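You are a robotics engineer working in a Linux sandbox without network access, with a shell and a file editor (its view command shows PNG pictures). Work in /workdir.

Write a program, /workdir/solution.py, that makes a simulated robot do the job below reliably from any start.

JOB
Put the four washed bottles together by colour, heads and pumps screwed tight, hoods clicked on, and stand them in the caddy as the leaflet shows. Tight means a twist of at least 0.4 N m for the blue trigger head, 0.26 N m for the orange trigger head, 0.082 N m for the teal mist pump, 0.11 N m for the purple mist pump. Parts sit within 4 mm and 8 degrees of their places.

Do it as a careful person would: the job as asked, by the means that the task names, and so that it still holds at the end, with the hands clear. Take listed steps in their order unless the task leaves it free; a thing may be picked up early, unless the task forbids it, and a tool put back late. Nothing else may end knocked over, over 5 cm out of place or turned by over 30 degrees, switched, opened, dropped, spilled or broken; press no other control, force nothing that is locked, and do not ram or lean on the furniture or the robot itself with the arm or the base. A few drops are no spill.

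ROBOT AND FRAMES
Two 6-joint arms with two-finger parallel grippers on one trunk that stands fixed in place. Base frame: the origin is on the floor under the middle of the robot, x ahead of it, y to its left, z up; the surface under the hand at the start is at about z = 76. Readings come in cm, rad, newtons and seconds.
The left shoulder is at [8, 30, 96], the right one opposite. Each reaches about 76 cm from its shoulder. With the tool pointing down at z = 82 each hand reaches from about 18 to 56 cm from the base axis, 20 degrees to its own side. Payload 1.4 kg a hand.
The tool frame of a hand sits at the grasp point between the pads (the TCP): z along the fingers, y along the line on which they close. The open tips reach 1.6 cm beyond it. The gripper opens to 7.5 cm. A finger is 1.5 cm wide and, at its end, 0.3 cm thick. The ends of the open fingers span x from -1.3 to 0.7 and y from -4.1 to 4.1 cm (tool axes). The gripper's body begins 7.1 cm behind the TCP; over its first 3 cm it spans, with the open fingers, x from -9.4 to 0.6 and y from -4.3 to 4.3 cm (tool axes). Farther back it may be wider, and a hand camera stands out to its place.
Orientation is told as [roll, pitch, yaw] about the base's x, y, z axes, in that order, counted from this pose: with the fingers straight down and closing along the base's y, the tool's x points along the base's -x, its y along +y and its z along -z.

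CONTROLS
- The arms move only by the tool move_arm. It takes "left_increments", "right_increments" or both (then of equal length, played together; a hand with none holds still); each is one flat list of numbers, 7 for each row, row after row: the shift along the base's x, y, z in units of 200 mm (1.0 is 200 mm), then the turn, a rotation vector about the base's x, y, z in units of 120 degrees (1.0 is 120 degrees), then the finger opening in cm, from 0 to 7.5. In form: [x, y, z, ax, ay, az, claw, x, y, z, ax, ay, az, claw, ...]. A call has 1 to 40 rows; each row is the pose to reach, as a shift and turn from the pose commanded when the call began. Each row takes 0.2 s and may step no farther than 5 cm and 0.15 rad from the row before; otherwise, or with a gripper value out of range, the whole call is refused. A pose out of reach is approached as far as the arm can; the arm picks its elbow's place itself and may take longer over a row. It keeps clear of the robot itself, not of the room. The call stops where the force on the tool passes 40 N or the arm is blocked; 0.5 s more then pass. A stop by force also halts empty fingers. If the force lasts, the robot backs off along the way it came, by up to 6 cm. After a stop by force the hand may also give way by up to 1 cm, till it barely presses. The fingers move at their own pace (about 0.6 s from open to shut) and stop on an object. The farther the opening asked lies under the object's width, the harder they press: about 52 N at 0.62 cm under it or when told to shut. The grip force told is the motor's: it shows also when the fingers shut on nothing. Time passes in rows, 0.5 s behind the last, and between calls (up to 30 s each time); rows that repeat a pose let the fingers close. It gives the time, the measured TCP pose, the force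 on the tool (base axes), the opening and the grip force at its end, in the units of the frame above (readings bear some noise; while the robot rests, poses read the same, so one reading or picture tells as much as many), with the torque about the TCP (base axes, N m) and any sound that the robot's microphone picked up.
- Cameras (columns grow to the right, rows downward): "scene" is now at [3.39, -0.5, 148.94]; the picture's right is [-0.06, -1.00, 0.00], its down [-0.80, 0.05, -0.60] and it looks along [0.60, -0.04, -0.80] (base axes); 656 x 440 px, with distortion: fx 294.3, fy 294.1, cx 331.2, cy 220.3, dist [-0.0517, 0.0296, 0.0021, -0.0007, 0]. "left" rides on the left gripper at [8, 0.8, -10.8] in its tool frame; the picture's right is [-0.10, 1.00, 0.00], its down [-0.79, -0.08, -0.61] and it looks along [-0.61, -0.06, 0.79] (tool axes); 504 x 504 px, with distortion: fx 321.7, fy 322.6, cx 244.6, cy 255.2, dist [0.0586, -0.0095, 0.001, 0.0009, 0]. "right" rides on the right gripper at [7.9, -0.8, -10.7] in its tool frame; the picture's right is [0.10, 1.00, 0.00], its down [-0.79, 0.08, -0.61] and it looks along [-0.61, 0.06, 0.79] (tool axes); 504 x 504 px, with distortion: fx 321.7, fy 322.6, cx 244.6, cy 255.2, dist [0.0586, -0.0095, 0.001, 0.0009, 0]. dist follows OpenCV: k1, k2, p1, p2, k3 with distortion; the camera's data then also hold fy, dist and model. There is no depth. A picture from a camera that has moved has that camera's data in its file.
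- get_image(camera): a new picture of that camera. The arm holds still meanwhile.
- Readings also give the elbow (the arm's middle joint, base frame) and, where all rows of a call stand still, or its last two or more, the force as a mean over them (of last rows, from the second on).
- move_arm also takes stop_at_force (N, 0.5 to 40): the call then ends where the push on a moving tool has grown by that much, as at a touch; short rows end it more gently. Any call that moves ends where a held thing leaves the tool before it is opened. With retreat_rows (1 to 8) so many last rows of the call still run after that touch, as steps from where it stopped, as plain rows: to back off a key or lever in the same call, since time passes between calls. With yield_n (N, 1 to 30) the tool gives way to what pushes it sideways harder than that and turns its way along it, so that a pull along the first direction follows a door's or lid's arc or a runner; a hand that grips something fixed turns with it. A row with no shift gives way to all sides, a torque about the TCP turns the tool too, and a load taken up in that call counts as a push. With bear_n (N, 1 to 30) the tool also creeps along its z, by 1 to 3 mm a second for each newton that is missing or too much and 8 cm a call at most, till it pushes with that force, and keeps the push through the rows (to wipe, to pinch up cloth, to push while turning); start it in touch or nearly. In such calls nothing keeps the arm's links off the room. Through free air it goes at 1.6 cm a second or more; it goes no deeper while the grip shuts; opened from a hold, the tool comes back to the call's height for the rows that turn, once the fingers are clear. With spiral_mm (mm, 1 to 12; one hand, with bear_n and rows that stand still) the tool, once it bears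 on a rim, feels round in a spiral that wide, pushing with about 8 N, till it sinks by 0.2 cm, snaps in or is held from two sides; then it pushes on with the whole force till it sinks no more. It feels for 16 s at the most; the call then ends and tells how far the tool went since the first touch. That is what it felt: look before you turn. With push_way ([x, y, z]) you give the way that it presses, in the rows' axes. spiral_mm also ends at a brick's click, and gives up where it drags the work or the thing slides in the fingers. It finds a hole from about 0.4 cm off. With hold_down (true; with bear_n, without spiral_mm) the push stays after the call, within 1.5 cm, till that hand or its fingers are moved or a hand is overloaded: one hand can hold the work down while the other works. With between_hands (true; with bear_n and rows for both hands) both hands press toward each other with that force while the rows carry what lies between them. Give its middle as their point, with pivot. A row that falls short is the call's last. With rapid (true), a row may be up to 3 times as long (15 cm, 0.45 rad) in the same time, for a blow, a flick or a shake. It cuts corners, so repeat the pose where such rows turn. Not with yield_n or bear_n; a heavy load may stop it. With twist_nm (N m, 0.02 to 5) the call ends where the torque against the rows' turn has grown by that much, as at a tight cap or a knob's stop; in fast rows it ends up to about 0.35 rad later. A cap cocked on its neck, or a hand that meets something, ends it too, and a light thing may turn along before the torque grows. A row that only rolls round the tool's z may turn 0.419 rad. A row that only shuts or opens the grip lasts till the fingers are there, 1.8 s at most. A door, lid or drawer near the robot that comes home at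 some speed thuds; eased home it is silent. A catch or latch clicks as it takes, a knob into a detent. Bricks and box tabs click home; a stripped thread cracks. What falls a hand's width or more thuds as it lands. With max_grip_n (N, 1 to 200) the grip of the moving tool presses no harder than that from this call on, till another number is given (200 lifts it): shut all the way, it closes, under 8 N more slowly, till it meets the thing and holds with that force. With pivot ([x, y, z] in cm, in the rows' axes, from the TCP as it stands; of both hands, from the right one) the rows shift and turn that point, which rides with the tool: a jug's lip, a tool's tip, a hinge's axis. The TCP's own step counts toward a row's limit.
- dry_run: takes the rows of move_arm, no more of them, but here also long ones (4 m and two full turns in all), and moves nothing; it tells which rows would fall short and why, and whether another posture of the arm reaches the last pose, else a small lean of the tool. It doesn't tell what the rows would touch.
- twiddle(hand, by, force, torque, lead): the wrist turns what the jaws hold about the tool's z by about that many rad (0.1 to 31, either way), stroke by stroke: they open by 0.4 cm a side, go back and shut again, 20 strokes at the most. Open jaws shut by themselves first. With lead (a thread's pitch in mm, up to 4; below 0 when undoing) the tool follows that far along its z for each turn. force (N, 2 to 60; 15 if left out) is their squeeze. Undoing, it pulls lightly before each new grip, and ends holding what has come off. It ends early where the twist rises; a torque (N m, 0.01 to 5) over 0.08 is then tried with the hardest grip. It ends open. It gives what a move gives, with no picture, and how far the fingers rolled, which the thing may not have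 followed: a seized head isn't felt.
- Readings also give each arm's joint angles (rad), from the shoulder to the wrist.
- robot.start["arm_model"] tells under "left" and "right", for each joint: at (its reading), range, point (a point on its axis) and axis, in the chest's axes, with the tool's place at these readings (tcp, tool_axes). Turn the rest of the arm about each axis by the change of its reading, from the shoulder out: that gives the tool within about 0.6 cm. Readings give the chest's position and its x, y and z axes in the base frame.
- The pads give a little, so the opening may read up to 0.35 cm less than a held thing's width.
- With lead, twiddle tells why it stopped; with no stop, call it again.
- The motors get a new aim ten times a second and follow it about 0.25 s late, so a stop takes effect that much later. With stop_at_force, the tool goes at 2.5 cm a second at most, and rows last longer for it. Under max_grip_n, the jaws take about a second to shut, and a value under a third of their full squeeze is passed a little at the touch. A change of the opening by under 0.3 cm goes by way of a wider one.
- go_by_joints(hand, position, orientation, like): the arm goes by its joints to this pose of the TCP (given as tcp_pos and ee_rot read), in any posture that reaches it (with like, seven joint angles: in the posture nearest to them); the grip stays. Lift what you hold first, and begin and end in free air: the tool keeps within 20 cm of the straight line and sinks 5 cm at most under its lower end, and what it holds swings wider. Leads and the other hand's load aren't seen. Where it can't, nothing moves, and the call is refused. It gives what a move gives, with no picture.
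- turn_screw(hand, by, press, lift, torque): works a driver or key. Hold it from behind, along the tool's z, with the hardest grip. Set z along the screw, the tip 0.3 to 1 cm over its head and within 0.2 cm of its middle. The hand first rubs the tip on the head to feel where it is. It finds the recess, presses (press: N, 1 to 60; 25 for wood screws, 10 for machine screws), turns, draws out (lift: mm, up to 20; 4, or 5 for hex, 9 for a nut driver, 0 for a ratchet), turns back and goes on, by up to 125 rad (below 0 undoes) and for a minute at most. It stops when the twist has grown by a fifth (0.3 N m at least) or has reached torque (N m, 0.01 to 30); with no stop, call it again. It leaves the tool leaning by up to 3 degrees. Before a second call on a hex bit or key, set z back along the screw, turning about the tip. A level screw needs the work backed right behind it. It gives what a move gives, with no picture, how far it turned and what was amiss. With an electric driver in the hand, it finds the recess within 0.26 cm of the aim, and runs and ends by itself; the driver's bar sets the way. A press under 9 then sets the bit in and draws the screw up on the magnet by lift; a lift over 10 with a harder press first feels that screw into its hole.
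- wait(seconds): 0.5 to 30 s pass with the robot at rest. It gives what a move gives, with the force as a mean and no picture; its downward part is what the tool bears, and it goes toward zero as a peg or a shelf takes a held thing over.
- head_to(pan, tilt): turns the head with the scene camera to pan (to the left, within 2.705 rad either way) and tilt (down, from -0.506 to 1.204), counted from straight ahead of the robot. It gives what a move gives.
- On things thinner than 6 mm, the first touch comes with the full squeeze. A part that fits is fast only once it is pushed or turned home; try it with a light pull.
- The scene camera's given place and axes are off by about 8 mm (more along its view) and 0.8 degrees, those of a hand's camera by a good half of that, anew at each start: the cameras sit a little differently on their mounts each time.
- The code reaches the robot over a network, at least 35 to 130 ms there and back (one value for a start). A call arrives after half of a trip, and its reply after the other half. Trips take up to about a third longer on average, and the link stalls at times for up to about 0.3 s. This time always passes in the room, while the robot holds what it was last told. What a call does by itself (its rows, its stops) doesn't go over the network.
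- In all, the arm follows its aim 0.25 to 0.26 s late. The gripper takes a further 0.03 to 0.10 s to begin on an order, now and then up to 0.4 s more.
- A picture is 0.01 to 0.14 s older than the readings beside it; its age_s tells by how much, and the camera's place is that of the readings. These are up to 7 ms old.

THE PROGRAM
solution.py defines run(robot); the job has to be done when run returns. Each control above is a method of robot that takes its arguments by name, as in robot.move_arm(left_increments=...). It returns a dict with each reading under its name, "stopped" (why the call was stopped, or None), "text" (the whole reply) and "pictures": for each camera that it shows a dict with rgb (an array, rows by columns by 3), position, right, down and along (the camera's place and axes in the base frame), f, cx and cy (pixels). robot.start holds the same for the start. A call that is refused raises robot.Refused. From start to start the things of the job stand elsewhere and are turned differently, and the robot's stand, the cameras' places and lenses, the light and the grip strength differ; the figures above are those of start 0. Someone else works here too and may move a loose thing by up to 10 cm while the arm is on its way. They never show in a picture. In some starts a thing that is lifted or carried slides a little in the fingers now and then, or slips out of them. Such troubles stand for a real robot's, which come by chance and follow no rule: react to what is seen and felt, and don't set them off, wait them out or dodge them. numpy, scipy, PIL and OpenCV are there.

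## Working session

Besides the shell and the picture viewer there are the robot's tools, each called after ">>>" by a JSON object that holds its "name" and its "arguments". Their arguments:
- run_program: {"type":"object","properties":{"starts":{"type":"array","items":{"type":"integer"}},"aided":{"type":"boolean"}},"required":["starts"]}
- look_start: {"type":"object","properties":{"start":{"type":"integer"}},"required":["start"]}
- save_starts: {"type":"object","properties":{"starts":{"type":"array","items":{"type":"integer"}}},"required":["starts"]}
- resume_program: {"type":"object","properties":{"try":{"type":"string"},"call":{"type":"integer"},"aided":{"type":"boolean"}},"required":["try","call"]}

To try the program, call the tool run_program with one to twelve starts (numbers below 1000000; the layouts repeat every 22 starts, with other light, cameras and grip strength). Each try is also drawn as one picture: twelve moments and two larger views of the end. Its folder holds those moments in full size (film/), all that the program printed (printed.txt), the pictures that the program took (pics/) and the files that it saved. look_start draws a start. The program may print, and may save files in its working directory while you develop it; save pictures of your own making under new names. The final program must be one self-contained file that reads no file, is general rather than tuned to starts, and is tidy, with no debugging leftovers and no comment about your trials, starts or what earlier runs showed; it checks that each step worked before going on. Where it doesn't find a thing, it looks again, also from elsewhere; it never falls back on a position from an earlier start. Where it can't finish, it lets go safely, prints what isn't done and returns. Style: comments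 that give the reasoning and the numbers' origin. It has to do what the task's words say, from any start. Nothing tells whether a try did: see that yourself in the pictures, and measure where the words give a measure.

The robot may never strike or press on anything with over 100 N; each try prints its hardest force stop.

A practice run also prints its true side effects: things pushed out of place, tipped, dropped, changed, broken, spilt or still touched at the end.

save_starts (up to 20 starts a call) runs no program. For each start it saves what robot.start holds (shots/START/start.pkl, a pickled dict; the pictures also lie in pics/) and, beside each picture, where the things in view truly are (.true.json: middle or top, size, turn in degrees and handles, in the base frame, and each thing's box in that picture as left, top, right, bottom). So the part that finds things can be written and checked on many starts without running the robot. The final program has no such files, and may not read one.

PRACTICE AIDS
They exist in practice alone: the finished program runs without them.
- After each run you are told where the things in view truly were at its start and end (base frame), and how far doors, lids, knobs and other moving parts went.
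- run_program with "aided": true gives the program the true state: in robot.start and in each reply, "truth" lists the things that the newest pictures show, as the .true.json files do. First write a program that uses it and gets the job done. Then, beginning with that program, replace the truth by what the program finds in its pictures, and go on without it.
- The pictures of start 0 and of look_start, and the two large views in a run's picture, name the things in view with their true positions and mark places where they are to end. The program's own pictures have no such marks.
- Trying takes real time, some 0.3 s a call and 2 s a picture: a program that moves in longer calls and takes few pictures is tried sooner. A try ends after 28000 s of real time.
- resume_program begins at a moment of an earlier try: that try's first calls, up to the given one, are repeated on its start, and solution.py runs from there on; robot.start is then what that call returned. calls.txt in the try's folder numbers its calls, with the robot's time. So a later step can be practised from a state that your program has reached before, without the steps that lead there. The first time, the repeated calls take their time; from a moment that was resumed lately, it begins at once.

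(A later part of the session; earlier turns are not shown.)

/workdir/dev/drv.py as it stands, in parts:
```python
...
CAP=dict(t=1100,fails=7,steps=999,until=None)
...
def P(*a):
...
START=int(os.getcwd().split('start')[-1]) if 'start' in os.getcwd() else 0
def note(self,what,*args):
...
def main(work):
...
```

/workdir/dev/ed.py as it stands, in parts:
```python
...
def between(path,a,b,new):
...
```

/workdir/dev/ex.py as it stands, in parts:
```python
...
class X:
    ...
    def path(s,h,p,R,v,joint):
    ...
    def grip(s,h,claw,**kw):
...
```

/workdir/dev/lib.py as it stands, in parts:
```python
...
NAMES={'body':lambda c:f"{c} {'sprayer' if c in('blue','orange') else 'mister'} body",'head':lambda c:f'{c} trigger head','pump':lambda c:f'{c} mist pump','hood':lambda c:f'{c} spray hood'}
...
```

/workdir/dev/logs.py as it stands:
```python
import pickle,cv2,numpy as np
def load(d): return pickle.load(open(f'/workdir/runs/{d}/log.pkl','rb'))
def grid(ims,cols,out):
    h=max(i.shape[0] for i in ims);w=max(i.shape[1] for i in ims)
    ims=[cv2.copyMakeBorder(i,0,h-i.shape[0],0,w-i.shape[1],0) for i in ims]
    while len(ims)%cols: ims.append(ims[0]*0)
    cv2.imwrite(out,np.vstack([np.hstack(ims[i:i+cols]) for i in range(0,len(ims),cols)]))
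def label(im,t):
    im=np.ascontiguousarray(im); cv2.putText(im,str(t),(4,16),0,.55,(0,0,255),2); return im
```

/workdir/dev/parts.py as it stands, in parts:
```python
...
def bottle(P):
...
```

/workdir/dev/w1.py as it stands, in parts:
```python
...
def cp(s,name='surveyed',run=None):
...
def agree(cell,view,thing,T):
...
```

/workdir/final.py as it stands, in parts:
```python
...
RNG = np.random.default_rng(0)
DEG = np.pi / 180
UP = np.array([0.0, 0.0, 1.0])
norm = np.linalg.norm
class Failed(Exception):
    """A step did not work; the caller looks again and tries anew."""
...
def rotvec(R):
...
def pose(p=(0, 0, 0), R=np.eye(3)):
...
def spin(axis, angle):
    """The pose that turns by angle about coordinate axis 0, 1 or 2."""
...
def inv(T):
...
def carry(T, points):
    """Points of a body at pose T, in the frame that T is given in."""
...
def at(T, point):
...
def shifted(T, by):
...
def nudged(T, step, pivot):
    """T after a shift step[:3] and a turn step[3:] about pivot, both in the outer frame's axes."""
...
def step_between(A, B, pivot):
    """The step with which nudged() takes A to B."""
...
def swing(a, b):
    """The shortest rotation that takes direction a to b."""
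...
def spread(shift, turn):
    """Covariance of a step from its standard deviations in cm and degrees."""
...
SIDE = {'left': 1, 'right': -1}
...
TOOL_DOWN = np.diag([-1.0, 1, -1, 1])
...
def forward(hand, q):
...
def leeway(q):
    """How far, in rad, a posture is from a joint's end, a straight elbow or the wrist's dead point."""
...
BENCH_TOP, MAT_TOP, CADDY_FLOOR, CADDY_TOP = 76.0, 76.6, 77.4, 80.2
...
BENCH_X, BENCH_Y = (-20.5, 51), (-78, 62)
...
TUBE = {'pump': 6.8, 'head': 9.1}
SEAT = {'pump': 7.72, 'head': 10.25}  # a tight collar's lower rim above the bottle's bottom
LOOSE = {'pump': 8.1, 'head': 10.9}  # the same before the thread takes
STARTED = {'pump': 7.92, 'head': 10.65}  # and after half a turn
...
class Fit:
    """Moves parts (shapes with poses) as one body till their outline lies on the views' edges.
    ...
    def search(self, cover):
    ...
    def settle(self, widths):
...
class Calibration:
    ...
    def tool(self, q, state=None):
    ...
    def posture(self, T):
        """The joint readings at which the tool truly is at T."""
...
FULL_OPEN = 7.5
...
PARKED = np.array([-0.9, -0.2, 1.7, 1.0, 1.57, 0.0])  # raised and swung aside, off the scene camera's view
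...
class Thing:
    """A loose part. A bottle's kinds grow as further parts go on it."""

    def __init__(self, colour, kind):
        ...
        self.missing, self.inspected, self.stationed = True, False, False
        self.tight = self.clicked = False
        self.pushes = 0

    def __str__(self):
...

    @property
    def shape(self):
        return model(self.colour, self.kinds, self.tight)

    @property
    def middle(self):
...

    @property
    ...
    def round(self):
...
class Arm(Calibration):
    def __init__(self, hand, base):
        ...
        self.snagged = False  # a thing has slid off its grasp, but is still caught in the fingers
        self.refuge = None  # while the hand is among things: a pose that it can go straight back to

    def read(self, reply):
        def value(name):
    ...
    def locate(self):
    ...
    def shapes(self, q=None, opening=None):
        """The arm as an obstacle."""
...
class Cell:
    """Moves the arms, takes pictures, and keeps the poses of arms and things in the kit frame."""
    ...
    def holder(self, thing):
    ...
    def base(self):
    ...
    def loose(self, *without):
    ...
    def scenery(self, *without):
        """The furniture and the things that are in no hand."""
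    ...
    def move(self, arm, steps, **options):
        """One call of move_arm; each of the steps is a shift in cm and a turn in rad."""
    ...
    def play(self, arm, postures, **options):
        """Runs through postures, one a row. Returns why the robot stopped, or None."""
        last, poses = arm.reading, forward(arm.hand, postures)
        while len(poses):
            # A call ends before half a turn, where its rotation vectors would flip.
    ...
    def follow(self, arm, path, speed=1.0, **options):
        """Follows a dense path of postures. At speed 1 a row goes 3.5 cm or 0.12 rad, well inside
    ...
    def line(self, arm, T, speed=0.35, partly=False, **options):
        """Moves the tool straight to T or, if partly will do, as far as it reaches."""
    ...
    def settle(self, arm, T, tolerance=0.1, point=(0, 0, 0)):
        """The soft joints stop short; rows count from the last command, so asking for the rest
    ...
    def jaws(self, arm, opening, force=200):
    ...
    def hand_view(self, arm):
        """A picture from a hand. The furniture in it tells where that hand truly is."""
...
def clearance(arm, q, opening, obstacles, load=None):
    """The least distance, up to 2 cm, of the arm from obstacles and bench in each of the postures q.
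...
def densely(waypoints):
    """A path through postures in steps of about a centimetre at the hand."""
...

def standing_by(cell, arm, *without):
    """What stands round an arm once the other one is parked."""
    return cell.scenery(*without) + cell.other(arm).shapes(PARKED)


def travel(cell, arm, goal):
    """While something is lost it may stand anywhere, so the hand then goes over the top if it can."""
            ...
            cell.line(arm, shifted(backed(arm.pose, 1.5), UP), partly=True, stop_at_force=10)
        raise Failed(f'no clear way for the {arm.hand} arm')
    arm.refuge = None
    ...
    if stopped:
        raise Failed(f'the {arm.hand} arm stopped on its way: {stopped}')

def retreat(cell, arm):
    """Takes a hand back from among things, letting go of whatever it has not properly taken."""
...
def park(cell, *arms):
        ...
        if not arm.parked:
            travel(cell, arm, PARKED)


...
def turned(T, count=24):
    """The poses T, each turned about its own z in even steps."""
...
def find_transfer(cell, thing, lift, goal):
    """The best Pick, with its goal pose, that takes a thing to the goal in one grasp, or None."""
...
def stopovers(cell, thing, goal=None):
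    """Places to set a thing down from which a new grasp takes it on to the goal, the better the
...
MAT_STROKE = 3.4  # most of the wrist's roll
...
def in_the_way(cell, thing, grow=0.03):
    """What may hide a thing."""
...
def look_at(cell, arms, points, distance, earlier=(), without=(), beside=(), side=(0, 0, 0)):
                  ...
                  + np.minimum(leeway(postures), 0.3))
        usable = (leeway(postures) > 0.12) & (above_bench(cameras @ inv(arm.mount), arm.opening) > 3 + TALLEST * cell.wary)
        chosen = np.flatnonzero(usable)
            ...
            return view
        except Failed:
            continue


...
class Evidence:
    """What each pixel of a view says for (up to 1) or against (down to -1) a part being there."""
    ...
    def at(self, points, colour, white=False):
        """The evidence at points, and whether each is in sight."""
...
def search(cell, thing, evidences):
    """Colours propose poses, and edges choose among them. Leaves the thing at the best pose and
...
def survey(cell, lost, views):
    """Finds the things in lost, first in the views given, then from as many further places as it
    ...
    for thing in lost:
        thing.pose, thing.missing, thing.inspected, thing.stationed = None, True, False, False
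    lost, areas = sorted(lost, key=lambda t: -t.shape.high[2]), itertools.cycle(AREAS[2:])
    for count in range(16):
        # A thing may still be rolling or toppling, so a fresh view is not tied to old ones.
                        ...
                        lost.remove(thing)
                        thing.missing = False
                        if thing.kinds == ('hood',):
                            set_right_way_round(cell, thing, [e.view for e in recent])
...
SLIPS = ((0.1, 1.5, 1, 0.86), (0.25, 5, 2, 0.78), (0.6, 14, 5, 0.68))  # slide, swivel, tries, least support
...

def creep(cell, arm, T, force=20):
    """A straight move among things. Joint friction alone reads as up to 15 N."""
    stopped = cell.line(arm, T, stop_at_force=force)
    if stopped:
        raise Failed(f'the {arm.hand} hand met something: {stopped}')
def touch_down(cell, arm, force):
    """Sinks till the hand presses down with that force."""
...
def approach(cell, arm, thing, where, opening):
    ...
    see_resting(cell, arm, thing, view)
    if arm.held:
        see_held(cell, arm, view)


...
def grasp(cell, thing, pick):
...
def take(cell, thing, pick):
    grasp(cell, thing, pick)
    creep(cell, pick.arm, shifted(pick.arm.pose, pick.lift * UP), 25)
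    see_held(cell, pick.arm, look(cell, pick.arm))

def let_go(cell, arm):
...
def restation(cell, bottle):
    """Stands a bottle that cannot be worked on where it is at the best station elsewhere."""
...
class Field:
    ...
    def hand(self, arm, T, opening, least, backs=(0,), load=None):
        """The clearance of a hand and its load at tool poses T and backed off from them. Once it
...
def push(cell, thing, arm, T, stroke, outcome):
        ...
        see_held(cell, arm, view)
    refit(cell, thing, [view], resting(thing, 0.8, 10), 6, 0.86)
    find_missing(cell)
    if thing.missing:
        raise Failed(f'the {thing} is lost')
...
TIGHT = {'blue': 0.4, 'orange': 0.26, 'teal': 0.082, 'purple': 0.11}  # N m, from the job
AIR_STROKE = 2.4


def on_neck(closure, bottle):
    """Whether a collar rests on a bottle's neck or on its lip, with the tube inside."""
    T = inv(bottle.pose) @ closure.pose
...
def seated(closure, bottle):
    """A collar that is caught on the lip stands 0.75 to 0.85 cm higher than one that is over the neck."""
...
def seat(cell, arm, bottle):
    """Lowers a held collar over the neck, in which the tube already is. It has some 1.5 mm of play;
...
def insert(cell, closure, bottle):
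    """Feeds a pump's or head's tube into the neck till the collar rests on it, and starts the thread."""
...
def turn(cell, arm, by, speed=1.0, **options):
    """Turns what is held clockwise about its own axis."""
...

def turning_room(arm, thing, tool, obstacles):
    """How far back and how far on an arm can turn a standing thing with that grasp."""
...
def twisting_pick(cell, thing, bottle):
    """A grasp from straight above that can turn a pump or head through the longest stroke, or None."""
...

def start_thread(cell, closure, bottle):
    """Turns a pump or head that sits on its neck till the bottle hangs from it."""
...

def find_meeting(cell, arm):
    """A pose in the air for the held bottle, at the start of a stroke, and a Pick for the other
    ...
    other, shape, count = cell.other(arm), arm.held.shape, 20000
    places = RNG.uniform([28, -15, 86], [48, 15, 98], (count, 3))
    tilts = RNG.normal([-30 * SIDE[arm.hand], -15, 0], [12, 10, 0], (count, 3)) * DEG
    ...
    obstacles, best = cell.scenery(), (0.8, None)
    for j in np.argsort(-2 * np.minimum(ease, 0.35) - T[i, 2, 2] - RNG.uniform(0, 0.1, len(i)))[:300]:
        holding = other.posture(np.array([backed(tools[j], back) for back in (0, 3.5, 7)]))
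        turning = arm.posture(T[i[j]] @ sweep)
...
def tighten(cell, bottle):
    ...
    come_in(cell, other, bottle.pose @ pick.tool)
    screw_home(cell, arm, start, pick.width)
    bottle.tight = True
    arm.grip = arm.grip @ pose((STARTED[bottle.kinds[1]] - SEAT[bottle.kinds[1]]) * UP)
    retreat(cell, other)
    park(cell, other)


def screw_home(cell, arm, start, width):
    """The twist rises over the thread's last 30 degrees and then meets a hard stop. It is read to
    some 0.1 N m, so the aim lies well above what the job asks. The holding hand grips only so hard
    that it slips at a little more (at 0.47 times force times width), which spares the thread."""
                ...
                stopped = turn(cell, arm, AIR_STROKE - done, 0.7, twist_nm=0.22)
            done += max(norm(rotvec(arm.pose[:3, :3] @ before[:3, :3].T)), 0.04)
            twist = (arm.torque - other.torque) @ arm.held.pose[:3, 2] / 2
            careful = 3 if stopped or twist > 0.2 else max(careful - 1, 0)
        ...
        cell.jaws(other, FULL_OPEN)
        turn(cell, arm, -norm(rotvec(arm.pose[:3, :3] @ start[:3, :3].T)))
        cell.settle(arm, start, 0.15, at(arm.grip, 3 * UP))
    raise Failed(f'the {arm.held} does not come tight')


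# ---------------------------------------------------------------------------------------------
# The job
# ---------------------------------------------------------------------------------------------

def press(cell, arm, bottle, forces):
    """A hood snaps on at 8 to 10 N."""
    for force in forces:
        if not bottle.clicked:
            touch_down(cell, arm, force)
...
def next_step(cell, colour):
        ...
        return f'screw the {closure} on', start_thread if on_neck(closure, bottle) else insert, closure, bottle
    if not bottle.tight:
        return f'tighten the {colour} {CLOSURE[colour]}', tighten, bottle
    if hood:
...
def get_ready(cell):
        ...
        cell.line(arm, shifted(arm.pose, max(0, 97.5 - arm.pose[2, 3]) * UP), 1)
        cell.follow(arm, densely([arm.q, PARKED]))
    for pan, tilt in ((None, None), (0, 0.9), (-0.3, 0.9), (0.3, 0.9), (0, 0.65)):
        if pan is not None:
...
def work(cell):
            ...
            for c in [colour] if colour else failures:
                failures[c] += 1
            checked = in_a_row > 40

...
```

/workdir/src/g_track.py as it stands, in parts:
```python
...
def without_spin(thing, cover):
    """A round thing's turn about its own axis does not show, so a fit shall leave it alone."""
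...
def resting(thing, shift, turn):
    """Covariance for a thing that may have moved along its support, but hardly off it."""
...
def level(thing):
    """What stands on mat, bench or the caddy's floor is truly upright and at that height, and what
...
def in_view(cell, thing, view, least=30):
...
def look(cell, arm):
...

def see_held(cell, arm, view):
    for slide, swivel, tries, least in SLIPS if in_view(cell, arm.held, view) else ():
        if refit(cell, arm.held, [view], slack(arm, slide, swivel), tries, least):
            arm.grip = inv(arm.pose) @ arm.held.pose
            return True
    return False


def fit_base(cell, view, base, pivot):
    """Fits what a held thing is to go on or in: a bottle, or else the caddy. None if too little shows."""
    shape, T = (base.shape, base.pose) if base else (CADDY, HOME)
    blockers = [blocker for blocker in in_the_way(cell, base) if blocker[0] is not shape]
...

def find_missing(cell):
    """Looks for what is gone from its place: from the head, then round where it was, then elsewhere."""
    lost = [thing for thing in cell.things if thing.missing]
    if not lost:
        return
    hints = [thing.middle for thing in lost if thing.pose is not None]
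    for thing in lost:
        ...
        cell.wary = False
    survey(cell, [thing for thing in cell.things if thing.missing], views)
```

```bash
cd /workdir; cp -r src src_bak4; sed -n 1,60p src/a_geom.py; cat dev/e.sh; cat dev/w1.py; cat dev/lib.py | head -40
```

```text
import copy
import heapq
import itertools
import re
from functools import cached_property, lru_cache, reduce

import cv2
import numpy as np
from scipy import ndimage
from scipy.spatial import ConvexHull
from scipy.spatial.transform import Rotation

cv2.setNumThreads(1)
RNG = np.random.default_rng(0)
DEG = np.pi / 180
UP = np.array([0.0, 0.0, 1.0])
norm = np.linalg.norm


class Failed(Exception):
    """A step did not work; the caller looks again and tries anew."""


# The planners draw random samples. One that comes up empty or singular has failed like any step.
SETBACKS = (Failed, IndexError, ValueError)


# ---------------------------------------------------------------------------------------------
# Poses are 4 x 4 matrices in cm. Most helpers also take stacks of them.
# ---------------------------------------------------------------------------------------------

def unit(v):
    v = np.asarray(v, float)
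    return v / np.maximum(norm(v, axis=-1, keepdims=True), 1e-9)


def rot(vector):
    vector = np.asarray(vector, float)
    return Rotation.from_rotvec(vector.reshape(-1, 3)).as_matrix().reshape(vector.shape + (3,))


def rotvec(R):
    return Rotation.from_matrix(R.reshape(-1, 3, 3)).as_rotvec().reshape(R.shape[:-1])


def pose(p=(0, 0, 0), R=np.eye(3)):
    p, R = np.asarray(p, float), np.asarray(R, float)
    T = np.zeros(np.broadcast_shapes(p.shape[:-1], R.shape[:-2]) + (4, 4))
    T[..., :3, :3], T[..., :3, 3], T[..., 3, 3] = R, p, 1
    return T


def spin(axis, angle):
    """The pose that turns by angle about coordinate axis 0, 1 or 2."""
    angle = np.asarray(angle, float)
    T = np.zeros(angle.shape + (4, 4))
    i, j = (axis + 1) % 3, (axis + 2) % 3
    T[..., axis, axis] = T[..., 3, 3] = 1
    T[..., i, i] = T[..., j, j] = np.cos(angle)
    T[..., j, i], T[..., i, j] = np.sin(angle), -np.sin(angle)
#!/bin/bash
# edit script from stdin, kept in /tmp/last_edit.py
(echo "import sys; sys.path.insert(0,'/workdir/dev')"; echo "from ed import *"; cat) > /tmp/last_edit.py
rm -rf /tmp/src_bak; cp -r /workdir/src /tmp/src_bak
python /tmp/last_edit.py || { cp /tmp/src_bak/*.py /workdir/src/; echo "EDIT ROLLED BACK"; }
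from lib import *
def cp(s,name='surveyed',run=None):
    run=run or glob.glob(f'/workdir/runs/02[012]_start{s}')[0].split('/')[-1]
    n,st,extra=pickle.load(open(f'/workdir/runs/{run}/cp_{name}.pkl','rb'))
    cell=Cell(FakeRobot(s%22)); vars(cell).update(st)
    for t in cell.things:
        for k in ('stationed','clicked','inspected','pushes'): vars(t).setdefault(k,False)
    for a in cell.arms.values():
        for k,v in (('snagged',False),('pick',None),('refuge',None)): vars(a).setdefault(k,v)
    cell.read({'text':'',**extra['reply']}); return cell,run
def agree(cell,view,thing,T):
    towards=at(inv(T),view.pose[:3,3])-thing.shape.centre
    points,white,_=(t[np.argmax(SIDES@towards)] for t in looks(thing.shape))
    points=carry(T,points[~white]); n=len(points)
    points=points[view.shows(points,[(s,A,.3) for s,A in FURNITURE+cell.loose(thing)+[(TRAY,TRAY_POSE)]])]
    return len(points)/n,len(points),lookup(view.paint(thing.colour),view.project(points)[0]).mean() if len(points) else 0
if __name__=='__main__':
  R=[];att=[]
  for s in range(22):
    if s==15: continue
    cell,run=cp(s); views,_=load_survey(run)
    for t in cell.things:
        if t.pose[2,2]<.9: att.append(f"{s}:{t.colour[0]}{t.kinds[0][:2]} t{np.degrees(np.arccos(t.pose[2,2])):.0f} r{np.degrees(np.arctan2(t.pose[2,1],-t.pose[2,0])):.0f} p{t.pose[:3,3].round(1)}")
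        for k,v in enumerate(views):
            sh,n,a=agree(cell,v,t,t.pose); u=RNG.uniform(0,7)
            if n>=8 and sh>.4:
                b=agree(cell,v,t,shifted(t.pose,3*np.array([np.cos(u),np.sin(u),0])))
                R.append((a,b[2],s,k,str(t),n,norm(v.pose[:3,3]-t.middle)))
  R.sort(); print(len(R)); [print(np.round(r[:2],2),*r[2:6],round(r[6])) for r in R[:14]]
  print(np.percentile([r[0] for r in R],[1,5,25,50]),np.percentile([r[1] for r in R],[25,50,75,90]))
  print('\n'.join(att))
# loads src/*.py into one namespace (as the final file will be)
import os
os.environ.setdefault('OPENBLAS_NUM_THREADS','1')
import glob,pickle,time,sys
for _f in sorted(glob.glob('/workdir/src/*.py')): exec(compile(open(_f).read(),_f,'exec'),globals())
from logs import load,grid,label
np.set_printoptions(precision=2,suppress=True,linewidth=170)
def overlay(v,parts,sc=1,crop=None,blockers=(),col=(0,255,0),px=3,im=None,gain=True):
    if im is None:
        g=min(2.2,200/np.percentile(v.rgb,97)) if gain else 1
        im=cv2.resize(np.clip(v.rgb[...,::-1]*max(g,1),0,255).astype(np.uint8),None,fx=sc,fy=sc,interpolation=cv2.INTER_CUBIC)
    if parts:
        t=Trace(v,parts,np.zeros(3),list(blockers),px)
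        for u in t.uv: cv2.circle(im,tuple(np.round(((u+.5)*sc-.5)*4).astype(int)),2 if sc<2 else 4,col,-1,cv2.LINE_AA,2)
    if crop is not None:
        x,y,w,h=[int(c*sc) for c in crop]; im=cv2.copyMakeBorder(im,2000,2000,2000,2000,0)[2000+y:2000+y+h,2000+x:2000+x+w].copy()
    return im
KITXY={}
for s in range(22):
    import json
    for c in ('scene','left','right'):
        for o in json.load(open(f'/workdir/shots/{s}/pics/000_{c}.true.json'))['things']:
            KITXY.setdefault(s,{})[o['name']]=o
TRUE=KITXY
def kit_true(s):
    c=TRUE[s%22]['purple mist pump']['centre']; return pose([round((c[0]+4-44.5)/5)*5+44.5,round((c[1]+27)/5)*5,0])
def ortho(v,K,origin,du,dv,w,h,res=10):
    u,t=np.meshgrid(np.arange(int(w*res))/res,np.arange(int(h*res))/res)
    P=np.array(origin)+u[...,None]*np.array(du)+t[...,None]*np.array(dv)
    uv,_=v.project(carry(K,P.reshape(-1,3)))
    return cv2.remap(v.rgb,uv.reshape(u.shape+(2,)).astype(np.float32),None,cv2.INTER_CUBIC)
def toolpose(s,h): return pose(s[h+'_tcp_pos'],Rotation.from_euler('xyz',s[h+'_ee_rot']).as_matrix())@TOOL_DOWN
def thing_pose(o):
    return pose(o['centre'])@spin(2,o['yaw']*DEG)
def regviews(name,s,pick=lambda l:True):
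    L=load(name); out,mounts=pickle.load(open(f'/workdir/runs/{name}/reg.pkl','rb')); K=kit_true(s); R=[]
    for i,l in enumerate(L):
        if i not in out or not pick(l): continue
        v=View(l['pic'],out[i][0]); v.i,v.log,v.tool,v.name=i,l,out[i][1],name
        if l['cam']!='scene':
```

```bash
cd /workdir; for f in runs/02[679]*/log.txt; do awk -v f=$f '/PUSH/{p=1;n++;s=0} /STEP/{if(p&&s)m++; p=0} / search /{if(p)s=1} END{if(n)print f,n,m+0}' $f; done; grep -n "SIDE =" src/*.py; grep -n "parked" src/*.py | cut -c1-140
```

```text
runs/026_start22/log.txt 8 2
runs/026_start23/log.txt 13 3
runs/026_start27/log.txt 1 0
runs/026_start28/log.txt 3 0
runs/026_start30/log.txt 1 0
runs/026_start34/log.txt 1 0
runs/027_start45/log.txt 3 2
runs/027_start46/log.txt 1 0
runs/027_start47/log.txt 1 1
runs/027_start49/log.txt 1 0
runs/029_start58/log.txt 2 2
runs/029_start60/log.txt 1 1
src/b_arm.py:9:SIDE = {'left': 1, 'right': -1}
src/f_cell.py:79:    def parked(self):
src/g_plan.py:130:    """What stands round an arm once the other one is parked."""
src/g_plan.py:165:        if not arm.parked:
src/g_sight.py:15:    The other arm is parked first, unless it is at work; beside is then the room that it needs."""
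src/g_track.py:131:    if not other.parked:
src/k_job.py:76:    if not cell.other(arm).parked:
```

```bash
cd /workdir; dev/e.sh <<'E'
sub('a_geom','''# The planners draw random samples.''','''class Blocked(Failed):
    """An arm did not get to where it was sent."""


# The planners draw random samples.''')
# --- cell
sub('f_cell','''        self.tight = self.clicked = False
        self.pushes = 0
''','''        self.tight = self.crossed = self.clicked = False
        self.turned = 0.0  # how far its pump or head has been screwed on in the air
        self.pushes = self.searches = 0
''')
sub('f_cell','''        self.refuge = None  # while the hand is among things: a pose that it can go straight back to
''','''        self.refuge = None  # while the hand is among things: a pose that it can go straight back to
        self.parked = False
''')
sub('f_cell','''    @property
    def parked(self):
        return abs(self.q - PARKED).max() < 0.1

''','')
sub('f_cell','''        last, poses = arm.reading, forward(arm.hand, postures)
''','''        last, poses, arm.parked = arm.reading, forward(arm.hand, postures), False
''')
# --- plan
sub('g_plan','''def standing_by(cell, arm, *without):
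    """What stands round an arm once the other one is parked."""
    return cell.scenery(*without) + cell.other(arm).shapes(PARKED)
''','''def peril(points):
    """The cost, in cm, of holding a thing at points. Should it slip, it bounces the farther the
    higher it falls from, and beyond the bench's front edge it is lost."""
    height = points[..., 2] - BENCH_TOP
    return np.maximum(BENCH_X[0] + 8 + 0.6 * height - points[..., 0], 0) + 0.2 * height


def berth(cell, arm):
    """The posture in which an arm waits. With a load, that is low over the bench beside the mat."""
    if arm.parked or not arm.held:
        return arm.q if arm.parked else PARKED
    # The same samples each time, so that plans and the later move agree.
    x, y, z, around, tilt, roll = np.random.default_rng(0).uniform([-9, 47, 79, 0, 0, 0], [3, 54, 98, 6.3, 1.2, 6.3], (6000, 6)).T
    T = pose(np.c_[x, SIDE[arm.hand] * y, z]) @ spin(2, around) @ spin(1, tilt) @ spin(2, roll) @ TOOL_DOWN
    q, load = arm.posture(T), carry(T @ arm.grip, arm.held.shape.corners[::3])
    order = np.argsort(peril(load.mean(1)) + norm(q - arm.q, axis=1))
    order = order[((leeway(q) > 0.15) & (load[..., 2].min(1) > BENCH_TOP + 3))[order]][:100]
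    return next((q[i] for i in order if clearance(arm, q[i, None], arm.opening, cell.scenery(), arm.load)[0] > 1.7), PARKED)


def standing_by(cell, arm, *without):
    """What stands round an arm once the other one is parked."""
    return cell.scenery(*without) + cell.other(arm).shapes(berth(cell, cell.other(arm)))
''')
sub('g_plan',"raise Failed(f'no clear way","raise Blocked(f'no clear way")
sub('g_plan',"raise Failed(f'the {arm.hand} arm stopped on","raise Blocked(f'the {arm.hand} arm stopped on")
sub('g_plan','''            travel(cell, arm, PARKED)
''','''            travel(cell, arm, berth(cell, arm))
            arm.parked = True
''')
# --- sight
sub('g_sight','''        usable = (leeway(postures) > 0.12)''','''        if arm.held:
            merits -= 0.1 * peril(at(cameras @ inv(arm.mount) @ arm.grip, arm.held.shape.centre))
        usable = (leeway(postures) > 0.12)''')
sub('g_sight','''        except Failed:
            continue
''','''        except Blocked:
            continue
''')
sub('g_sight','''        thing.pose, thing.missing, thing.inspected, thing.stationed = None, True, False, False
''','''        thing.pose, thing.missing, thing.inspected, thing.stationed = None, True, False, False
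        thing.searches += 1
''')
sub('g_sight','''                        thing.missing = False
''','''                        thing.missing, thing.searches = False, 0
''')
# --- track
sub('g_track','''def see_held(cell, arm, view):
    for slide, swivel, tries, least in SLIPS if in_view(cell, arm.held, view) else ():
        if refit(cell, arm.held, [view], slack(arm, slide, swivel), tries, least):
            arm.grip = inv(arm.pose) @ arm.held.pose
            return True
    return False
''','''def see_held(cell, arm, view):
    """Finds a held thing in its hand's picture: near where it was, else swung far round between the pads."""
    trials = [(0, *slip) for slip in SLIPS] + [(way * far, 0.6, 14, 3, 0.8) for far in (30, 55, 80) for way in (1, -1)]
    for swung, slide, swivel, tries, least in trials if in_view(cell, arm.held, view) else ():
        arm.held.pose = arm.pose @ spin(1, swung * DEG) @ arm.grip
        if refit(cell, arm.held, [view], slack(arm, slide, swivel), tries, least):
            arm.grip = inv(arm.pose) @ arm.held.pose
            return True
    arm.locate()
    return False
''')
sub('g_track','''def find_missing(cell):
    """Looks for what is gone from its place: from the head, then round where it was, then elsewhere."""
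    lost = [thing for thing in cell.things if thing.missing]
    if not lost:
        return
''','''def find_missing(cell, colour):
    """Looks for what is gone from its place: from the head, then round where it was, then elsewhere.
    What two searches have not found waits till it is the turn of its colour."""
    lost = [thing for thing in cell.things if thing.missing and (thing.searches < 2 or thing.colour == colour)]
    if not lost:
        return
''')
sub('g_track','''    survey(cell, [thing for thing in cell.things if thing.missing], views)''','''    survey(cell, [thing for thing in cell.things if thing.missing and (thing in lost or thing.pose is not None)], views)''')
sub('i_shift','''    refit(cell, thing, [view], resting(thing, 0.8, 10), 6, 0.86)
    find_missing(cell)
''','''    if not refit(cell, thing, [view], resting(thing, 0.8, 10), 6, 0.86):
        thing.missing = not search(cell, thing, [Evidence(view, cell.loose(thing))])
        thing.pose = outcome if thing.missing else thing.pose
    find_missing(cell, thing.colour)
''')
sub('h_hands','''    creep(cell, pick.arm, shifted(pick.arm.pose, pick.lift * UP), 25)
''','''    creep(cell, pick.arm, shifted(pick.arm.pose, pick.lift * UP), 25, partly=pick.lift <= 3)
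''')
sub('h_hands','''def creep(cell, arm, T, force=20):
    """A straight move among things. Joint friction alone reads as up to 15 N."""
    stopped = cell.line(arm, T, stop_at_force=force)
''','''def creep(cell, arm, T, force=20, partly=False):
    """A straight move among things. Joint friction alone reads as up to 15 N."""
    stopped = cell.line(arm, T, partly=partly, stop_at_force=force)
''')
# --- screw
between('j_screw','def start_thread(','def find_meeting(','''def mat_stroke(cell, arm, bottle, way, force):
    """Turns a held pump or head on (way 1) or off (-1) while it presses its bottle on the mat. A short
    lift then shows whether the bottle hangs from it; if so, the two are one thing from here on."""
    closure, kind = arm.held, arm.held.kinds[0]
    back, on = turning_room(arm, closure, inv(arm.grip), cell.scenery(closure, bottle))[::way]
    back = min(back, max(MAT_STROKE - on, 0))
    # A collar that starts askew may cross the thread, so it is set upright once the wrist has turned.
    upright = pose(closure.pose[:3, 3], swing(closure.pose[:3, 2], UP) @ closure.pose[:3, :3]) @ spin(2, way * back)
    turn(cell, arm, -way * back)
    see_held(cell, arm, look(cell, arm))
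    cell.settle(arm, upright @ inv(arm.grip), 0.12, arm.grip[:3, 3])
    touch_down(cell, arm, 5)
    turn(cell, arm, way * min(back + on, MAT_STROKE), bear_n=force, push_way=[0, 0, -1])
    down, standing = arm.pose, closure.pose @ pose(-LOOSE[kind] * UP)
    arm.refuge = shifted(down, (TUBE[kind] + 1.5) * UP)
    creep(cell, arm, shifted(down, 3 * UP))
    view, supports = cell.hand_view(arm), []
    see_held(cell, arm, view)
    for bottle.pose in (closure.pose @ pose(-STARTED[kind] * UP), standing):
        level(bottle)
        cover = without_spin(bottle, spread(0.15, 0.7))
        supports.append(Fit([view], [(bottle.shape, bottle.pose)], bottle.middle, cover, in_the_way(cell, bottle), 3).support)
    cell.note('text', 'hanging, standing', supports)
    if supports[0] < max(supports[1], 0.7):
        see_resting(cell, arm, bottle, view)
        return False
    bottle.kinds += (kind,)
    cell.things.remove(closure)
    arm.held, arm.grip, arm.refuge = bottle, arm.grip @ pose(-STARTED[kind] * UP), None
    arm.locate()
    return True


def start_thread(cell, closure, bottle):
    """Turns a pump or head that sits on its neck till the bottle hangs from it."""
    arm, depth, obstacles = cell.holder(closure), TUBE[closure.kinds[0]] + 1, cell.scenery(closure, bottle)
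    if arm and not (arm.pick.twists and sum(turning_room(arm, closure, inv(arm.grip), obstacles)) > 2.8):
        if not seated(closure, bottle):
            seat(cell, arm, bottle)
        return let_go(cell, arm)
    if not arm:
        pick = twisting_pick(cell, closure, bottle)
        if not pick:  # the bottle has to move first, and for that the closure comes off again
            pick = find_transfer(cell, closure, depth, stopovers(cell, closure))
            if not pick:
                raise Failed(f'no hand reaches the {closure}')
            bottle.stationed = False
            return take(cell, closure, pick)
        grasp(cell, closure, pick)
        arm = pick.arm
        arm.refuge = shifted(arm.pose, (depth + 0.5) * UP)
    park(cell, cell.other(arm))
    see_held(cell, arm, look(cell, arm))
    bottle.crossed, bottle.turned = False, 0.0
    for force in (10, 14, 18):
        if not seated(closure, bottle):
            seat(cell, arm, bottle)
        if mat_stroke(cell, arm, bottle, 1, force):
            return
    raise Failed(f'the thread of the {closure} does not take')


def unscrew(cell, bottle):
    """Undoes a crossed thread and starts it anew."""
    pick = twisting_pick(cell, bottle, bottle) if bottle.standing and not cell.holder(bottle) else None
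    if not pick:
        return restation(cell, bottle)
    grasp(cell, bottle, pick)
    arm, closure = pick.arm, Thing(bottle.colour, bottle.kinds[1])
    cell.things.append(closure)
    bottle.kinds, bottle.stationed, closure.missing = bottle.kinds[:1], True, False
    arm.held, arm.grip = closure, arm.grip @ pose(STARTED[closure.kinds[0]] * UP)
    arm.locate()
    if mat_stroke(cell, arm, bottle, -1, 16):
        raise Failed(f'the {closure} does not come off')
    start_thread(cell, closure, bottle)


''')
sub('j_screw','''    screw_home(cell, arm, start, pick.width)
    bottle.tight = True
    arm.grip = arm.grip @ pose((STARTED[bottle.kinds[1]] - SEAT[bottle.kinds[1]]) * UP)
    retreat(cell, other)
''','''    screw_home(cell, arm, start, pick.width)
    if bottle.turned > CROSSED:
        bottle.tight = True
        arm.grip = arm.grip @ pose((STARTED[bottle.kinds[1]] - SEAT[bottle.kinds[1]]) * UP)
    else:
        print(f'the thread of the {bottle} is crossed')
        ease_off(cell, arm, start)
        bottle.crossed = True
    retreat(cell, other)
''')
sub('j_screw','''AIR_STROKE = 2.4
''','''AIR_STROKE = 2.4
# A pump takes 450 degrees to its seat and a head 530, at most one stroke of that on the mat. A
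# crossed thread jams after half a turn in all, so a stop before this many rad in the air is one.
CROSSED = 3.5
''')
sub('j_screw','''            done += max(norm(rotvec(arm.pose[:3, :3] @ before[:3, :3].T)), 0.04)
''','''            done += max(rolled(arm, before), 0.04)
            arm.held.turned += rolled(arm, before)
''')
sub('j_screw','''        turn(cell, arm, -norm(rotvec(arm.pose[:3, :3] @ start[:3, :3].T)))
''','''        turn(cell, arm, -rolled(arm, start))
''')
sub('j_screw','''def turning_room(''','''def rolled(arm, since):
    return norm(rotvec(arm.pose[:3, :3] @ since[:3, :3].T))


def turning_room(''')
sub('j_screw','''    raise Failed(f'the {arm.held} does not come tight')''','''    raise Failed(f'the {arm.held} does not come tight')


def ease_off(cell, arm, start):
    """Frees a jammed thread, but no farther than to where the bottle hung from it before."""
    other, by = cell.other(arm), min(arm.held.turned, 1.2)
    if rolled(arm, start) < by - 0.3:
        cell.jaws(other, FULL_OPEN)
        turn(cell, arm, by - rolled(arm, start))
    cell.jaws(other, 0)
    turn(cell, arm, -by, 0.5)''')
sub('j_screw','''    for j in np.argsort(-2 * np.minimum(ease, 0.35) - T[i, 2, 2] - RNG.uniform(0, 0.1, len(i)))[:300]:
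''','''    merits = 2 * np.minimum(ease, 0.35) + T[i, 2, 2] - 0.02 * peril(at(T[i], shape.centre))
    for j in np.argsort(-merits - RNG.uniform(0, 0.1, len(i)))[:300]:
''')
sub('j_screw','''RNG.uniform([28, -15, 86], [48, 15, 98], (count, 3))''','''RNG.uniform([28, -15, 84], [50, 15, 98], (count, 3))''')
# --- job
sub('k_job','''    if not bottle.tight:
''','''    if bottle.crossed:
        return f'undo the crossed thread of the {bottle}', unscrew, bottle
    if not bottle.tight:
''')
sub('k_job','''        cell.follow(arm, densely([arm.q, PARKED]))
''','''        cell.follow(arm, densely([arm.q, PARKED]))
''')
sub('k_job','''                find_missing(cell)
''','''                find_missing(cell, colour)
''')
sub('k_job','''                failures[c] += 1
''','''                failures[c] += 3 if any(t.colour == c and t.searches for t in cell.things) else 1
''')
E
git diff --stat 2>/dev/null | tail -1; python dev/build.py; python dev/undefined.py | tail; grep -n "find_missing\|Arm(hand" src/*.py dev/w*.py | cut -c1-150
```

```text
3208 lines
unused local name genexpr
unused local grow in_the_way
unused local count first_guesses
unused local colour find_missing
unused local planned draw_out
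unused local k __init__
unused local start way_out
unused local what work
unused globals {'run', 'finger'}
long lines 12
src/f_cell.py:108:        self.arms = {hand: Arm(hand, HOME) for hand in SIDE}
src/f_cell.py:272:        self.arms = {hand: Arm(hand, base) for hand in SIDE}
src/g_track.py:204:def find_missing(cell, colour):
src/i_shift.py:367:    find_missing(cell, thing.colour)
src/k_job.py:139:                find_missing(cell, colour)
```

```bash
cd /workdir; dev/e.sh <<'E'
sub('j_screw','''    back = min(back, max(MAT_STROKE - on, 0))
''','''    back, arm.refuge = min(back, max(MAT_STROKE - on, 0)), None  # from here on the bottle may hang from it
''')
sub('j_screw','''    arm.refuge = shifted(down, (TUBE[kind] + 1.5) * UP)
    creep(cell, arm, shifted(down, 3 * UP))
''','''    creep(cell, arm, shifted(down, 3 * UP))
''')
sub('j_screw','''        see_resting(cell, arm, bottle, view)
        return False
''','''        arm.refuge = shifted(down, (TUBE[kind] + 1.5) * UP)
        see_resting(cell, arm, bottle, view)
        return False
''')
sub('j_screw','''    arm.held, arm.grip, arm.refuge = bottle, arm.grip @ pose(-STARTED[kind] * UP), None
''','''    arm.held, arm.grip = bottle, arm.grip @ pose(-STARTED[kind] * UP)
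''')
sub('j_screw','''        arm = pick.arm
        arm.refuge = shifted(arm.pose, (depth + 0.5) * UP)
    park(cell, cell.other(arm))
''','''        arm = pick.arm
    if arm.refuge is None:
        arm.refuge = shifted(arm.pose, (depth + 0.5) * UP)
    park(cell, cell.other(arm))
''')
E
sed -i "s/('stationed','clicked','inspected','pushes')/('stationed','clicked','inspected','pushes','crossed','turned','searches')/; s/(('snagged',False),/(('snagged',False),('parked',False),/" dev/w1.py
cat > dev/t6.py <<'E'
from w1 import *
import re
for run in sorted(glob.glob('/workdir/runs/02[79]_*'))[::int(sys.argv[1])]:
    run=run.split('/')[-1]; s=int(run.split('start')[1]); k=0
    for l in open(f'/workdir/runs/{run}/log.txt'):
        if 'STEP' in l:
            k+=1
            if 'tighten' in l:
                cell,_=cp(s,f's{k}',run); arm=next((a for a in cell.arms.values() if a.held),None)
                if not arm: continue
                t=time.time(); T,pick=find_meeting(cell,arm); t1=time.time()
                o=cell.other(arm); sweep=spin(2,np.linspace(0,-AIR_STROKE,7))@inv(arm.grip); q=arm.posture(T@sweep); qo=o.posture(T@pick.tool)
                gap=clearance(arm,q,arm.opening,cell.scenery()+o.shapes(qo,7.5)).min()
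                b=berth(cell,arm); t2=time.time(); B=arm.tool(b)
                print(run[4:],l.split()[3][:2],arm.hand[0],'kit',(-cell.base[:2,3]).round(),'meet',at(T,arm.held.shape.centre).round(),f'up{T[2,2]:.2f} lw{leeway(q).min():.2f}/{leeway(qo):.2f} gap{gap:.1f} {t1-t:.1f}s | berth',at(B@arm.grip,arm.held.shape.centre).round(),f'up{(B@arm.grip)[2,2]:.1f} dq{norm(b-arm.q):.1f} {t2-t1:.2f}s')
E
python dev/t6.py 2
```

```text
start45 te r kit [ 49. -15.] meet [-5. -1. 92.] up0.86 lw0.60/0.58 gap2.0 0.7s | berth [ -4. -54.  83.] up0.6 dq1.7 0.04s
start45 pu r kit [ 49. -15.] meet [-3.  1. 97.] up0.86 lw0.66/0.67 gap2.0 0.5s | berth [ -4. -54.  84.] up0.6 dq1.8 0.04s
start45 or r kit [ 49. -15.] meet [-4.  9. 91.] up0.90 lw0.62/0.84 gap2.0 0.5s | berth [ -4. -57.  86.] up0.4 dq1.7 0.03s
start45 bl r kit [ 49. -15.] meet [-4. 20. 91.] up0.86 lw0.54/0.45 gap2.0 0.4s | berth [ -5. -58.  85.] up0.4 dq1.7 0.03s
start47 te r kit [45. -9.] meet [-5.  5. 92.] up0.89 lw0.65/0.57 gap2.0 0.4s | berth [ -1. -49.  86.] up0.9 dq1.1 0.03s
start47 pu r kit [45. -9.] meet [-3.  7. 91.] up0.86 lw0.73/0.51 gap2.0 0.4s | berth [ -4. -57.  83.] up0.6 dq1.8 0.03s
start47 bl r kit [45. -9.] meet [-2.  9. 93.] up0.91 lw0.46/0.53 gap2.0 0.4s | berth [  1. -56.  87.] up0.8 dq1.3 0.03s
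start47 or l kit [45. -9.] meet [-6. 22. 93.] up0.88 lw0.53/0.72 gap2.0 0.9s | berth [-4. 50. 87.] up1.0 dq0.7 0.03s
start49 te r kit [49. -5.] meet [-3. -9. 93.] up0.81 lw0.59/0.86 gap1.8 0.7s | berth [ -4. -50.  85.] up0.9 dq0.9 0.04s
start49 pu r kit [49. -5.] meet [-3.  9. 89.] up0.79 lw0.59/0.47 gap2.0 0.7s | berth [ -3. -48.  85.] up1.0 dq1.2 0.03s
start49 bl l kit [49. -5.] meet [-2. 16. 92.] up0.88 lw0.47/0.94 gap2.0 0.4s | berth [-5. 50. 87.] up1.0 dq0.8 0.03s
start49 or r kit [49. -5.] meet [ -7. -13.  91.] up0.89 lw0.44/0.68 gap2.0 0.6s | berth [  1. -56.  87.] up0.8 dq1.0 0.03s
start53 te r kit [ 44. -16.] meet [-4.  7. 93.] up0.88 lw0.66/0.47 gap2.0 0.4s | berth [ -6. -54.  85.] up0.5 dq1.8 0.04s
start53 pu r kit [ 44. -16.] meet [ 2.  2. 96.] up0.82 lw0.79/0.60 gap2.0 0.5s | berth [ -4. -54.  83.] up0.6 dq1.8 0.04s
start53 bl r kit [ 44. -16.] meet [-0.  7. 94.] up0.84 lw0.76/0.50 gap2.0 0.5s | berth [ -5. -58.  86.] up0.4 dq1.7 0.05s
start53 or l kit [ 44. -16.] meet [-1. 31. 96.] up0.88 lw0.62/0.64 gap2.0 0.4s | berth [-3. 49. 88.] up1.0 dq0.8 0.03s
start55 te r kit [55.  0.] meet [ -7. -10.  94.] up0.79 lw0.70/0.39 gap2.0 1.1s | berth [ -4. -54.  84.] up0.6 dq1.4 0.04s
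start55 pu r kit [55.  0.] meet [-20. -12.  89.] up0.88 lw0.69/0.51 gap2.0 1.5s | berth [ -4. -54.  83.] up0.6 dq1.3 0.04s
start55 bl l kit [55.  0.] meet [-8. 13. 93.] up0.90 lw0.63/0.68 gap2.0 0.4s | berth [ 3. 51. 87.] up0.9 dq0.9 0.03s
start55 or l kit [55.  0.] meet [-9.  3. 91.] up0.91 lw0.63/0.74 gap2.0 0.5s | berth [-2. 52. 87.] up0.8 dq1.1 0.04s
start59 te r kit [ 45. -14.] meet [ 0.  4. 94.] up0.85 lw0.62/0.67 gap2.0 0.4s | berth [ -4. -55.  83.] up0.6 dq1.7 0.04s
start59 pu r kit [ 45. -14.] meet [-2.  8. 90.] up0.86 lw0.70/0.63 gap2.0 0.4s | berth [ -4. -54.  83.] up0.6 dq1.7 0.04s
start59 bl r kit [ 45. -14.] meet [ 1.  8. 92.] up0.89 lw0.48/0.45 gap2.0 0.4s | berth [ -5. -57.  86.] up0.4 dq1.7 0.03s
start59 or r kit [ 45. -14.] meet [-4. 17. 92.] up0.87 lw0.64/0.68 gap2.0 0.5s | berth [  1. -55.  87.] up0.9 dq1.3 0.04s
```

```bash
cd /workdir; ls runs/029_start59/pics | sed -n '1,4p;100,104p'; grep -n "CHECKPOINT f1\|#55[2-7] " runs/029_start59/log.txt | cut -c1-80; sed -n 1,40p dev/t5.py | cut -c1-200; sed -n 40,70p dev/lib.py | cut -c1-220
```

```text
000_left.json
000_left.png
000_right.json
000_right.png
236_left.png
240_right.json
240_right.png
241_left.json
241_left.png
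946: #552 pic right
951: #553 t965.4  r n34 p[31.21, -31.17, 99.34] F[-0.5, -0.4, 1.3] T[0.0, 0.0, -
952: #554 pic right
957: #555 t973.1  l n31 p[29.64, -25.71, 105.43] F[-0.9, 9.3, -3.5] T[-0.04, -0.
958: #556 pic left
968:CHECKPOINT f1 call 556
969: #557 t974.7  r n2 p[31.22, -31.26, 99.27] F[-0.1, 0.8, 0.9] T[0.02, -0.01, 
from w1 import *
R=[]
for s in range(0,22,2):
    cell,run=cp(s); views,_=load_survey(run)
    for t in cell.things:
        for v in views:
            u=RNG.uniform(0,7)
            R.append((agreement(cell,v,t,t.pose),agreement(cell,v,t,shifted(t.pose,4*np.array([np.cos(u),np.sin(u),0])))))
R=np.array(R); print(len(R),(R[:,0]==1).mean(),np.percentile(R[:,0],[0,1,5,25]),(R[:,1]==1).mean(),(R[:,1]<.2).mean())
        if l['cam']!='scene':
            I=inv(mounts[l['cam']]); v.robot=[(x,A,.15) for x,A in fingers(I,l['state'][l['cam']+'_opening'])]+[(PALM,I,.3),(Shape([Solid(box((-9,1),(-12,12),(-9,-6.3)))]),I,0)]
        v.truth={o['name']:{**o,'centre':at(inv(K),o['centre'])} for o in list(TRUE[s%22].values())+list(l.get('truth') or []) if 'centre' in o}
        R.append(v)
    return R
NAMES={'body':lambda c:f"{c} {'sprayer' if c in('blue','orange') else 'mister'} body",'head':lambda c:f'{c} trigger head','pump':lambda c:f'{c} mist pump','hood':lambda c:f'{c} spray hood'}
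def upright_pose(o,kind,K):
    c=at(inv(K),o['centre']); z=o['foot_top_z'][0]
    if kind in('body','hood'): return pose([c[0],c[1],ground(c) if z<76.8 else z])
    if kind=='pump': return pose([c[0],c[1],o['foot_top_z'][1]-3.2])
    T=pose([c[0],c[1],o['foot_top_z'][1]-5.3])@spin(2,np.pi+o['yaw']*DEG); return T@pose([-.6,0,0])
class FakeRobot:
    def __init__(s,start): s.start=pickle.load(open(f'/workdir/shots/{start}/start.pkl','rb'))
def fake_cell(s):
    cell=Cell(FakeRobot(s)); K=kit_true(s); cell.arms={h:Arm(h,inv(K)) for h in SIDE}; cell.read(cell.reply)
    for a in cell.arms.values(): a.q=PARKED.copy(); a.locate()
    for t in cell.things:
        o=TRUE[s%22][NAMES[t.kinds[0]](t.colour)]
        if o.get('tilt',9)<2: t.pose=upright_pose(o,t.kinds[0],K)
    return cell
def getthing(cell,c,k): return [t for t in cell.things if t.colour==c and t.kinds[0]==k][0]
def desc(p,T):
    if p is None: return None
    f=lambda A:f"tilt{np.degrees(np.arccos(-A[2,2])):.0f} az{np.degrees(np.arctan2(A[1,2],A[0,2])):.0f} p{A[:3,3].round(1)} lw{leeway(p.arm.posture(A)):.2f}"
    return f"{p.arm.hand} {p.what} m{p.merit:.1f} op+{p.opening-p.width:.1f} z{p.tool[2,3]:.1f} | {f(T@p.tool)}"+(f" -> {f(p.goal@p.tool)}" if p.goal is not None else '')
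def load_survey(run):
    views,truth=pickle.load(open(f'/workdir/runs/{run}/views.pkl','rb'))
    for v in views: v.tones=v.tones.astype(np.float32); v.rgb=v.rgb.astype(np.float32)
    return views,truth
def truth_err(th,T,s,truth=None):
    o=(truth or TRUE[s%22])[NAMES[th.kinds[0]](th.colour)]; K=kit_true(s); sh=model(th.colour,th.kinds[:1],False)
```

```bash
cd /workdir; ls runs/029_start59/pics | grep png | tr '\n' ' ' | cut -c1-1500; echo; cat runs/029_start59/pics/240_right.json | cut -c1-400
```

```text
000_left.png 000_right.png 000_scene.png 006_scene.png 007_left.png 008_right.png 009_scene.png 011_left.png 014_left.png 019_right.png 022_right.png 026_right.png 028_right.png 038_right.png 040_right.png 043_left.png 047_right.png 048_left.png 051_right.png 052_left.png 058_right.png 065_right.png 070_right.png 073_left.png 108_right.png 116_right.png 120_right.png 122_right.png 131_right.png 134_right.png 146_right.png 150_right.png 152_right.png 164_right.png 167_right.png 170_left.png 177_right.png 178_left.png 181_right.png 182_left.png 188_right.png 190_right.png 200_right.png 202_right.png 214_right.png 217_right.png 219_right.png 230_right.png 234_right.png 236_left.png 240_right.png 241_left.png 243_right.png 244_left.png 253_right.png 260_right.png 264_right.png 266_left.png 297_right.png 306_right.png 309_right.png 311_right.png 322_right.png 324_right.png 335_right.png 340_right.png 342_right.png 350_right.png 352_right.png 355_left.png 362_right.png 363_left.png 366_right.png 367_left.png 373_right.png 375_right.png 386_right.png 388_right.png 397_right.png 400_right.png 402_right.png 416_right.png 418_right.png 422_left.png 428_right.png 429_left.png 431_right.png 432_left.png 441_right.png 446_right.png 448_right.png 455_right.png 461_right.png 465_right.png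 467_left.png 517_right.png 528_right.png 532_right.png 534_right.png 540_right.png 542_right.png 544_left.png 550_right.png 551_left.png 554_right.png 555_left.png 558_right.png 560_right.png 563_right.png

{"position": [39.63, -22.68, 102.84], "right": [-0.7557, -0.6539, 0.0385], "down": [-0.4995, 0.6133, 0.6119], "along": [-0.4238, 0.4431, -0.79], "f": 321.7, "cx": 244.6, "cy": 255.2, "fy": 322.6, "dist": [0.0586, -0.0095, 0.001, 0.0009, 0], "model": "radial", "age_s": 0.038}
```

```bash
cd /workdir; cat > dev/hooks.py <<'E'
# practice-only troubles, to exercise the recoveries
import lib,drv
from drv import *
R=np.random.default_rng(START)
def cock(tilts):
    plain=lib.touch_down
    def touch_down(cell,arm,force):
        if force==5 and arm.held and arm.held.colour in tilts and arm.held.kinds[0] in TUBE:
            c=arm.held; u=R.uniform(0,7); th=tilts.pop(c.colour)*DEG
            T=nudged(c.pose,np.array([0,0,0,th*np.cos(u),th*np.sin(u),0]),at(c.pose,0.5*UP))
            cell.line(arm,T@inv(arm.grip)); cell.settle(arm,T@inv(arm.grip),0.12,arm.grip[:3,3]); plain(cell,arm,force)
            see_held(cell,arm,look(cell,arm))
            tr=cell.robot.truth; P('   HOOK cock',c,th/DEG,[tr[NAMES[k](c.colour)].get('tilt') for k in (c.kinds[0],'body')])
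        plain(cell,arm,force)
    lib.touch_down=touch_down
def drops(count,p):
    plain=Cell.follow; left=[count]
    def follow(cell,arm,path,speed=1.0,**o):
        if arm.held and speed==0.7 and not o and left[0] and len(path)>12 and R.random()<p:
            left[0]-=1; plain(cell,arm,path[:R.integers(3,len(path))],speed)
            P('   HOOK drop',arm.held,arm.held.middle); cell.jaws(arm,arm.opening+1.2); cell.move(arm,[[0]*6]*3); cell.jaws(arm,0)
        return plain(cell,arm,path,speed,**o)
    Cell.follow=follow
def swivels(count):
    plain=lib.take; left=[count]
    def take(cell,thing,pick):
        plain(cell,thing,pick)
        if left[0] and thing.kinds in (('head',),('pump',)):
            left[0]-=1; arm=pick.arm; g=arm.grip; arm.grip=spin(1,R.choice([-1,1])*R.uniform(25,60)*DEG)@g; arm.locate()
            ok=see_held(cell,arm,look(cell,arm)); P('   HOOK swivel',thing,ok,step_between(g,arm.grip,g[:3,3])*[1,1,1,57,57,57]); arm.grip=g; arm.locate()
    lib.take=take
E
cat > solution.py <<'E'
import sys
sys.path.insert(0,'/workdir/dev')
from hooks import *
CAP.update(t=2700,fails=10)
if START==61: cock(dict(teal=6,blue=6))
if START==62: cock(dict(teal=3,purple=4.5,blue=3,orange=4.5))
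if START==63: drops(3,0.15)
if START==65: swivels(5)
if START==66: drops(3,0.15)
run=main(lib.run)
E
python -c "import solution" ; python dev/w2.py 11 2>&1 | tail -5 | cut -c1-200
```

```text
   blue head STOP left nozzle m11.6 op+0.6 z4.7 | tilt90 az-71 p[  1.9 -19.1  91.3] lw0.52 -> tilt22 az-67 p[-3.8 34.3 78.5] lw0.66 5.9s
   blue head STOP left collar m18.6 op+0.9 z0.6 | tilt4 az8 p[-0.6 29.1 79.1] lw0.39 -> tilt4 az-15 p[ 1.4 30.4 79.1] lw0.30 3.7s
   FAIL orange head [ -1.43 -35.65  78.79] 0.0s
   orange bottle STOP left collar m22.6 op+2.2 z11.4 | tilt0 az0 p[-13.6  25.8  88. ] lw0.59 -> tilt0 az0 p[-9.4 26.4 88. ] lw0.47 6.1s
   orange bottle  left body m6.6 op+1.4 z5.9 | tilt65 az-66 p[-9.5 26.7 82.5] lw0.29 -> tilt65 az2 p[ -0.3 -10.2  83.3] lw0.55 0.9s
```

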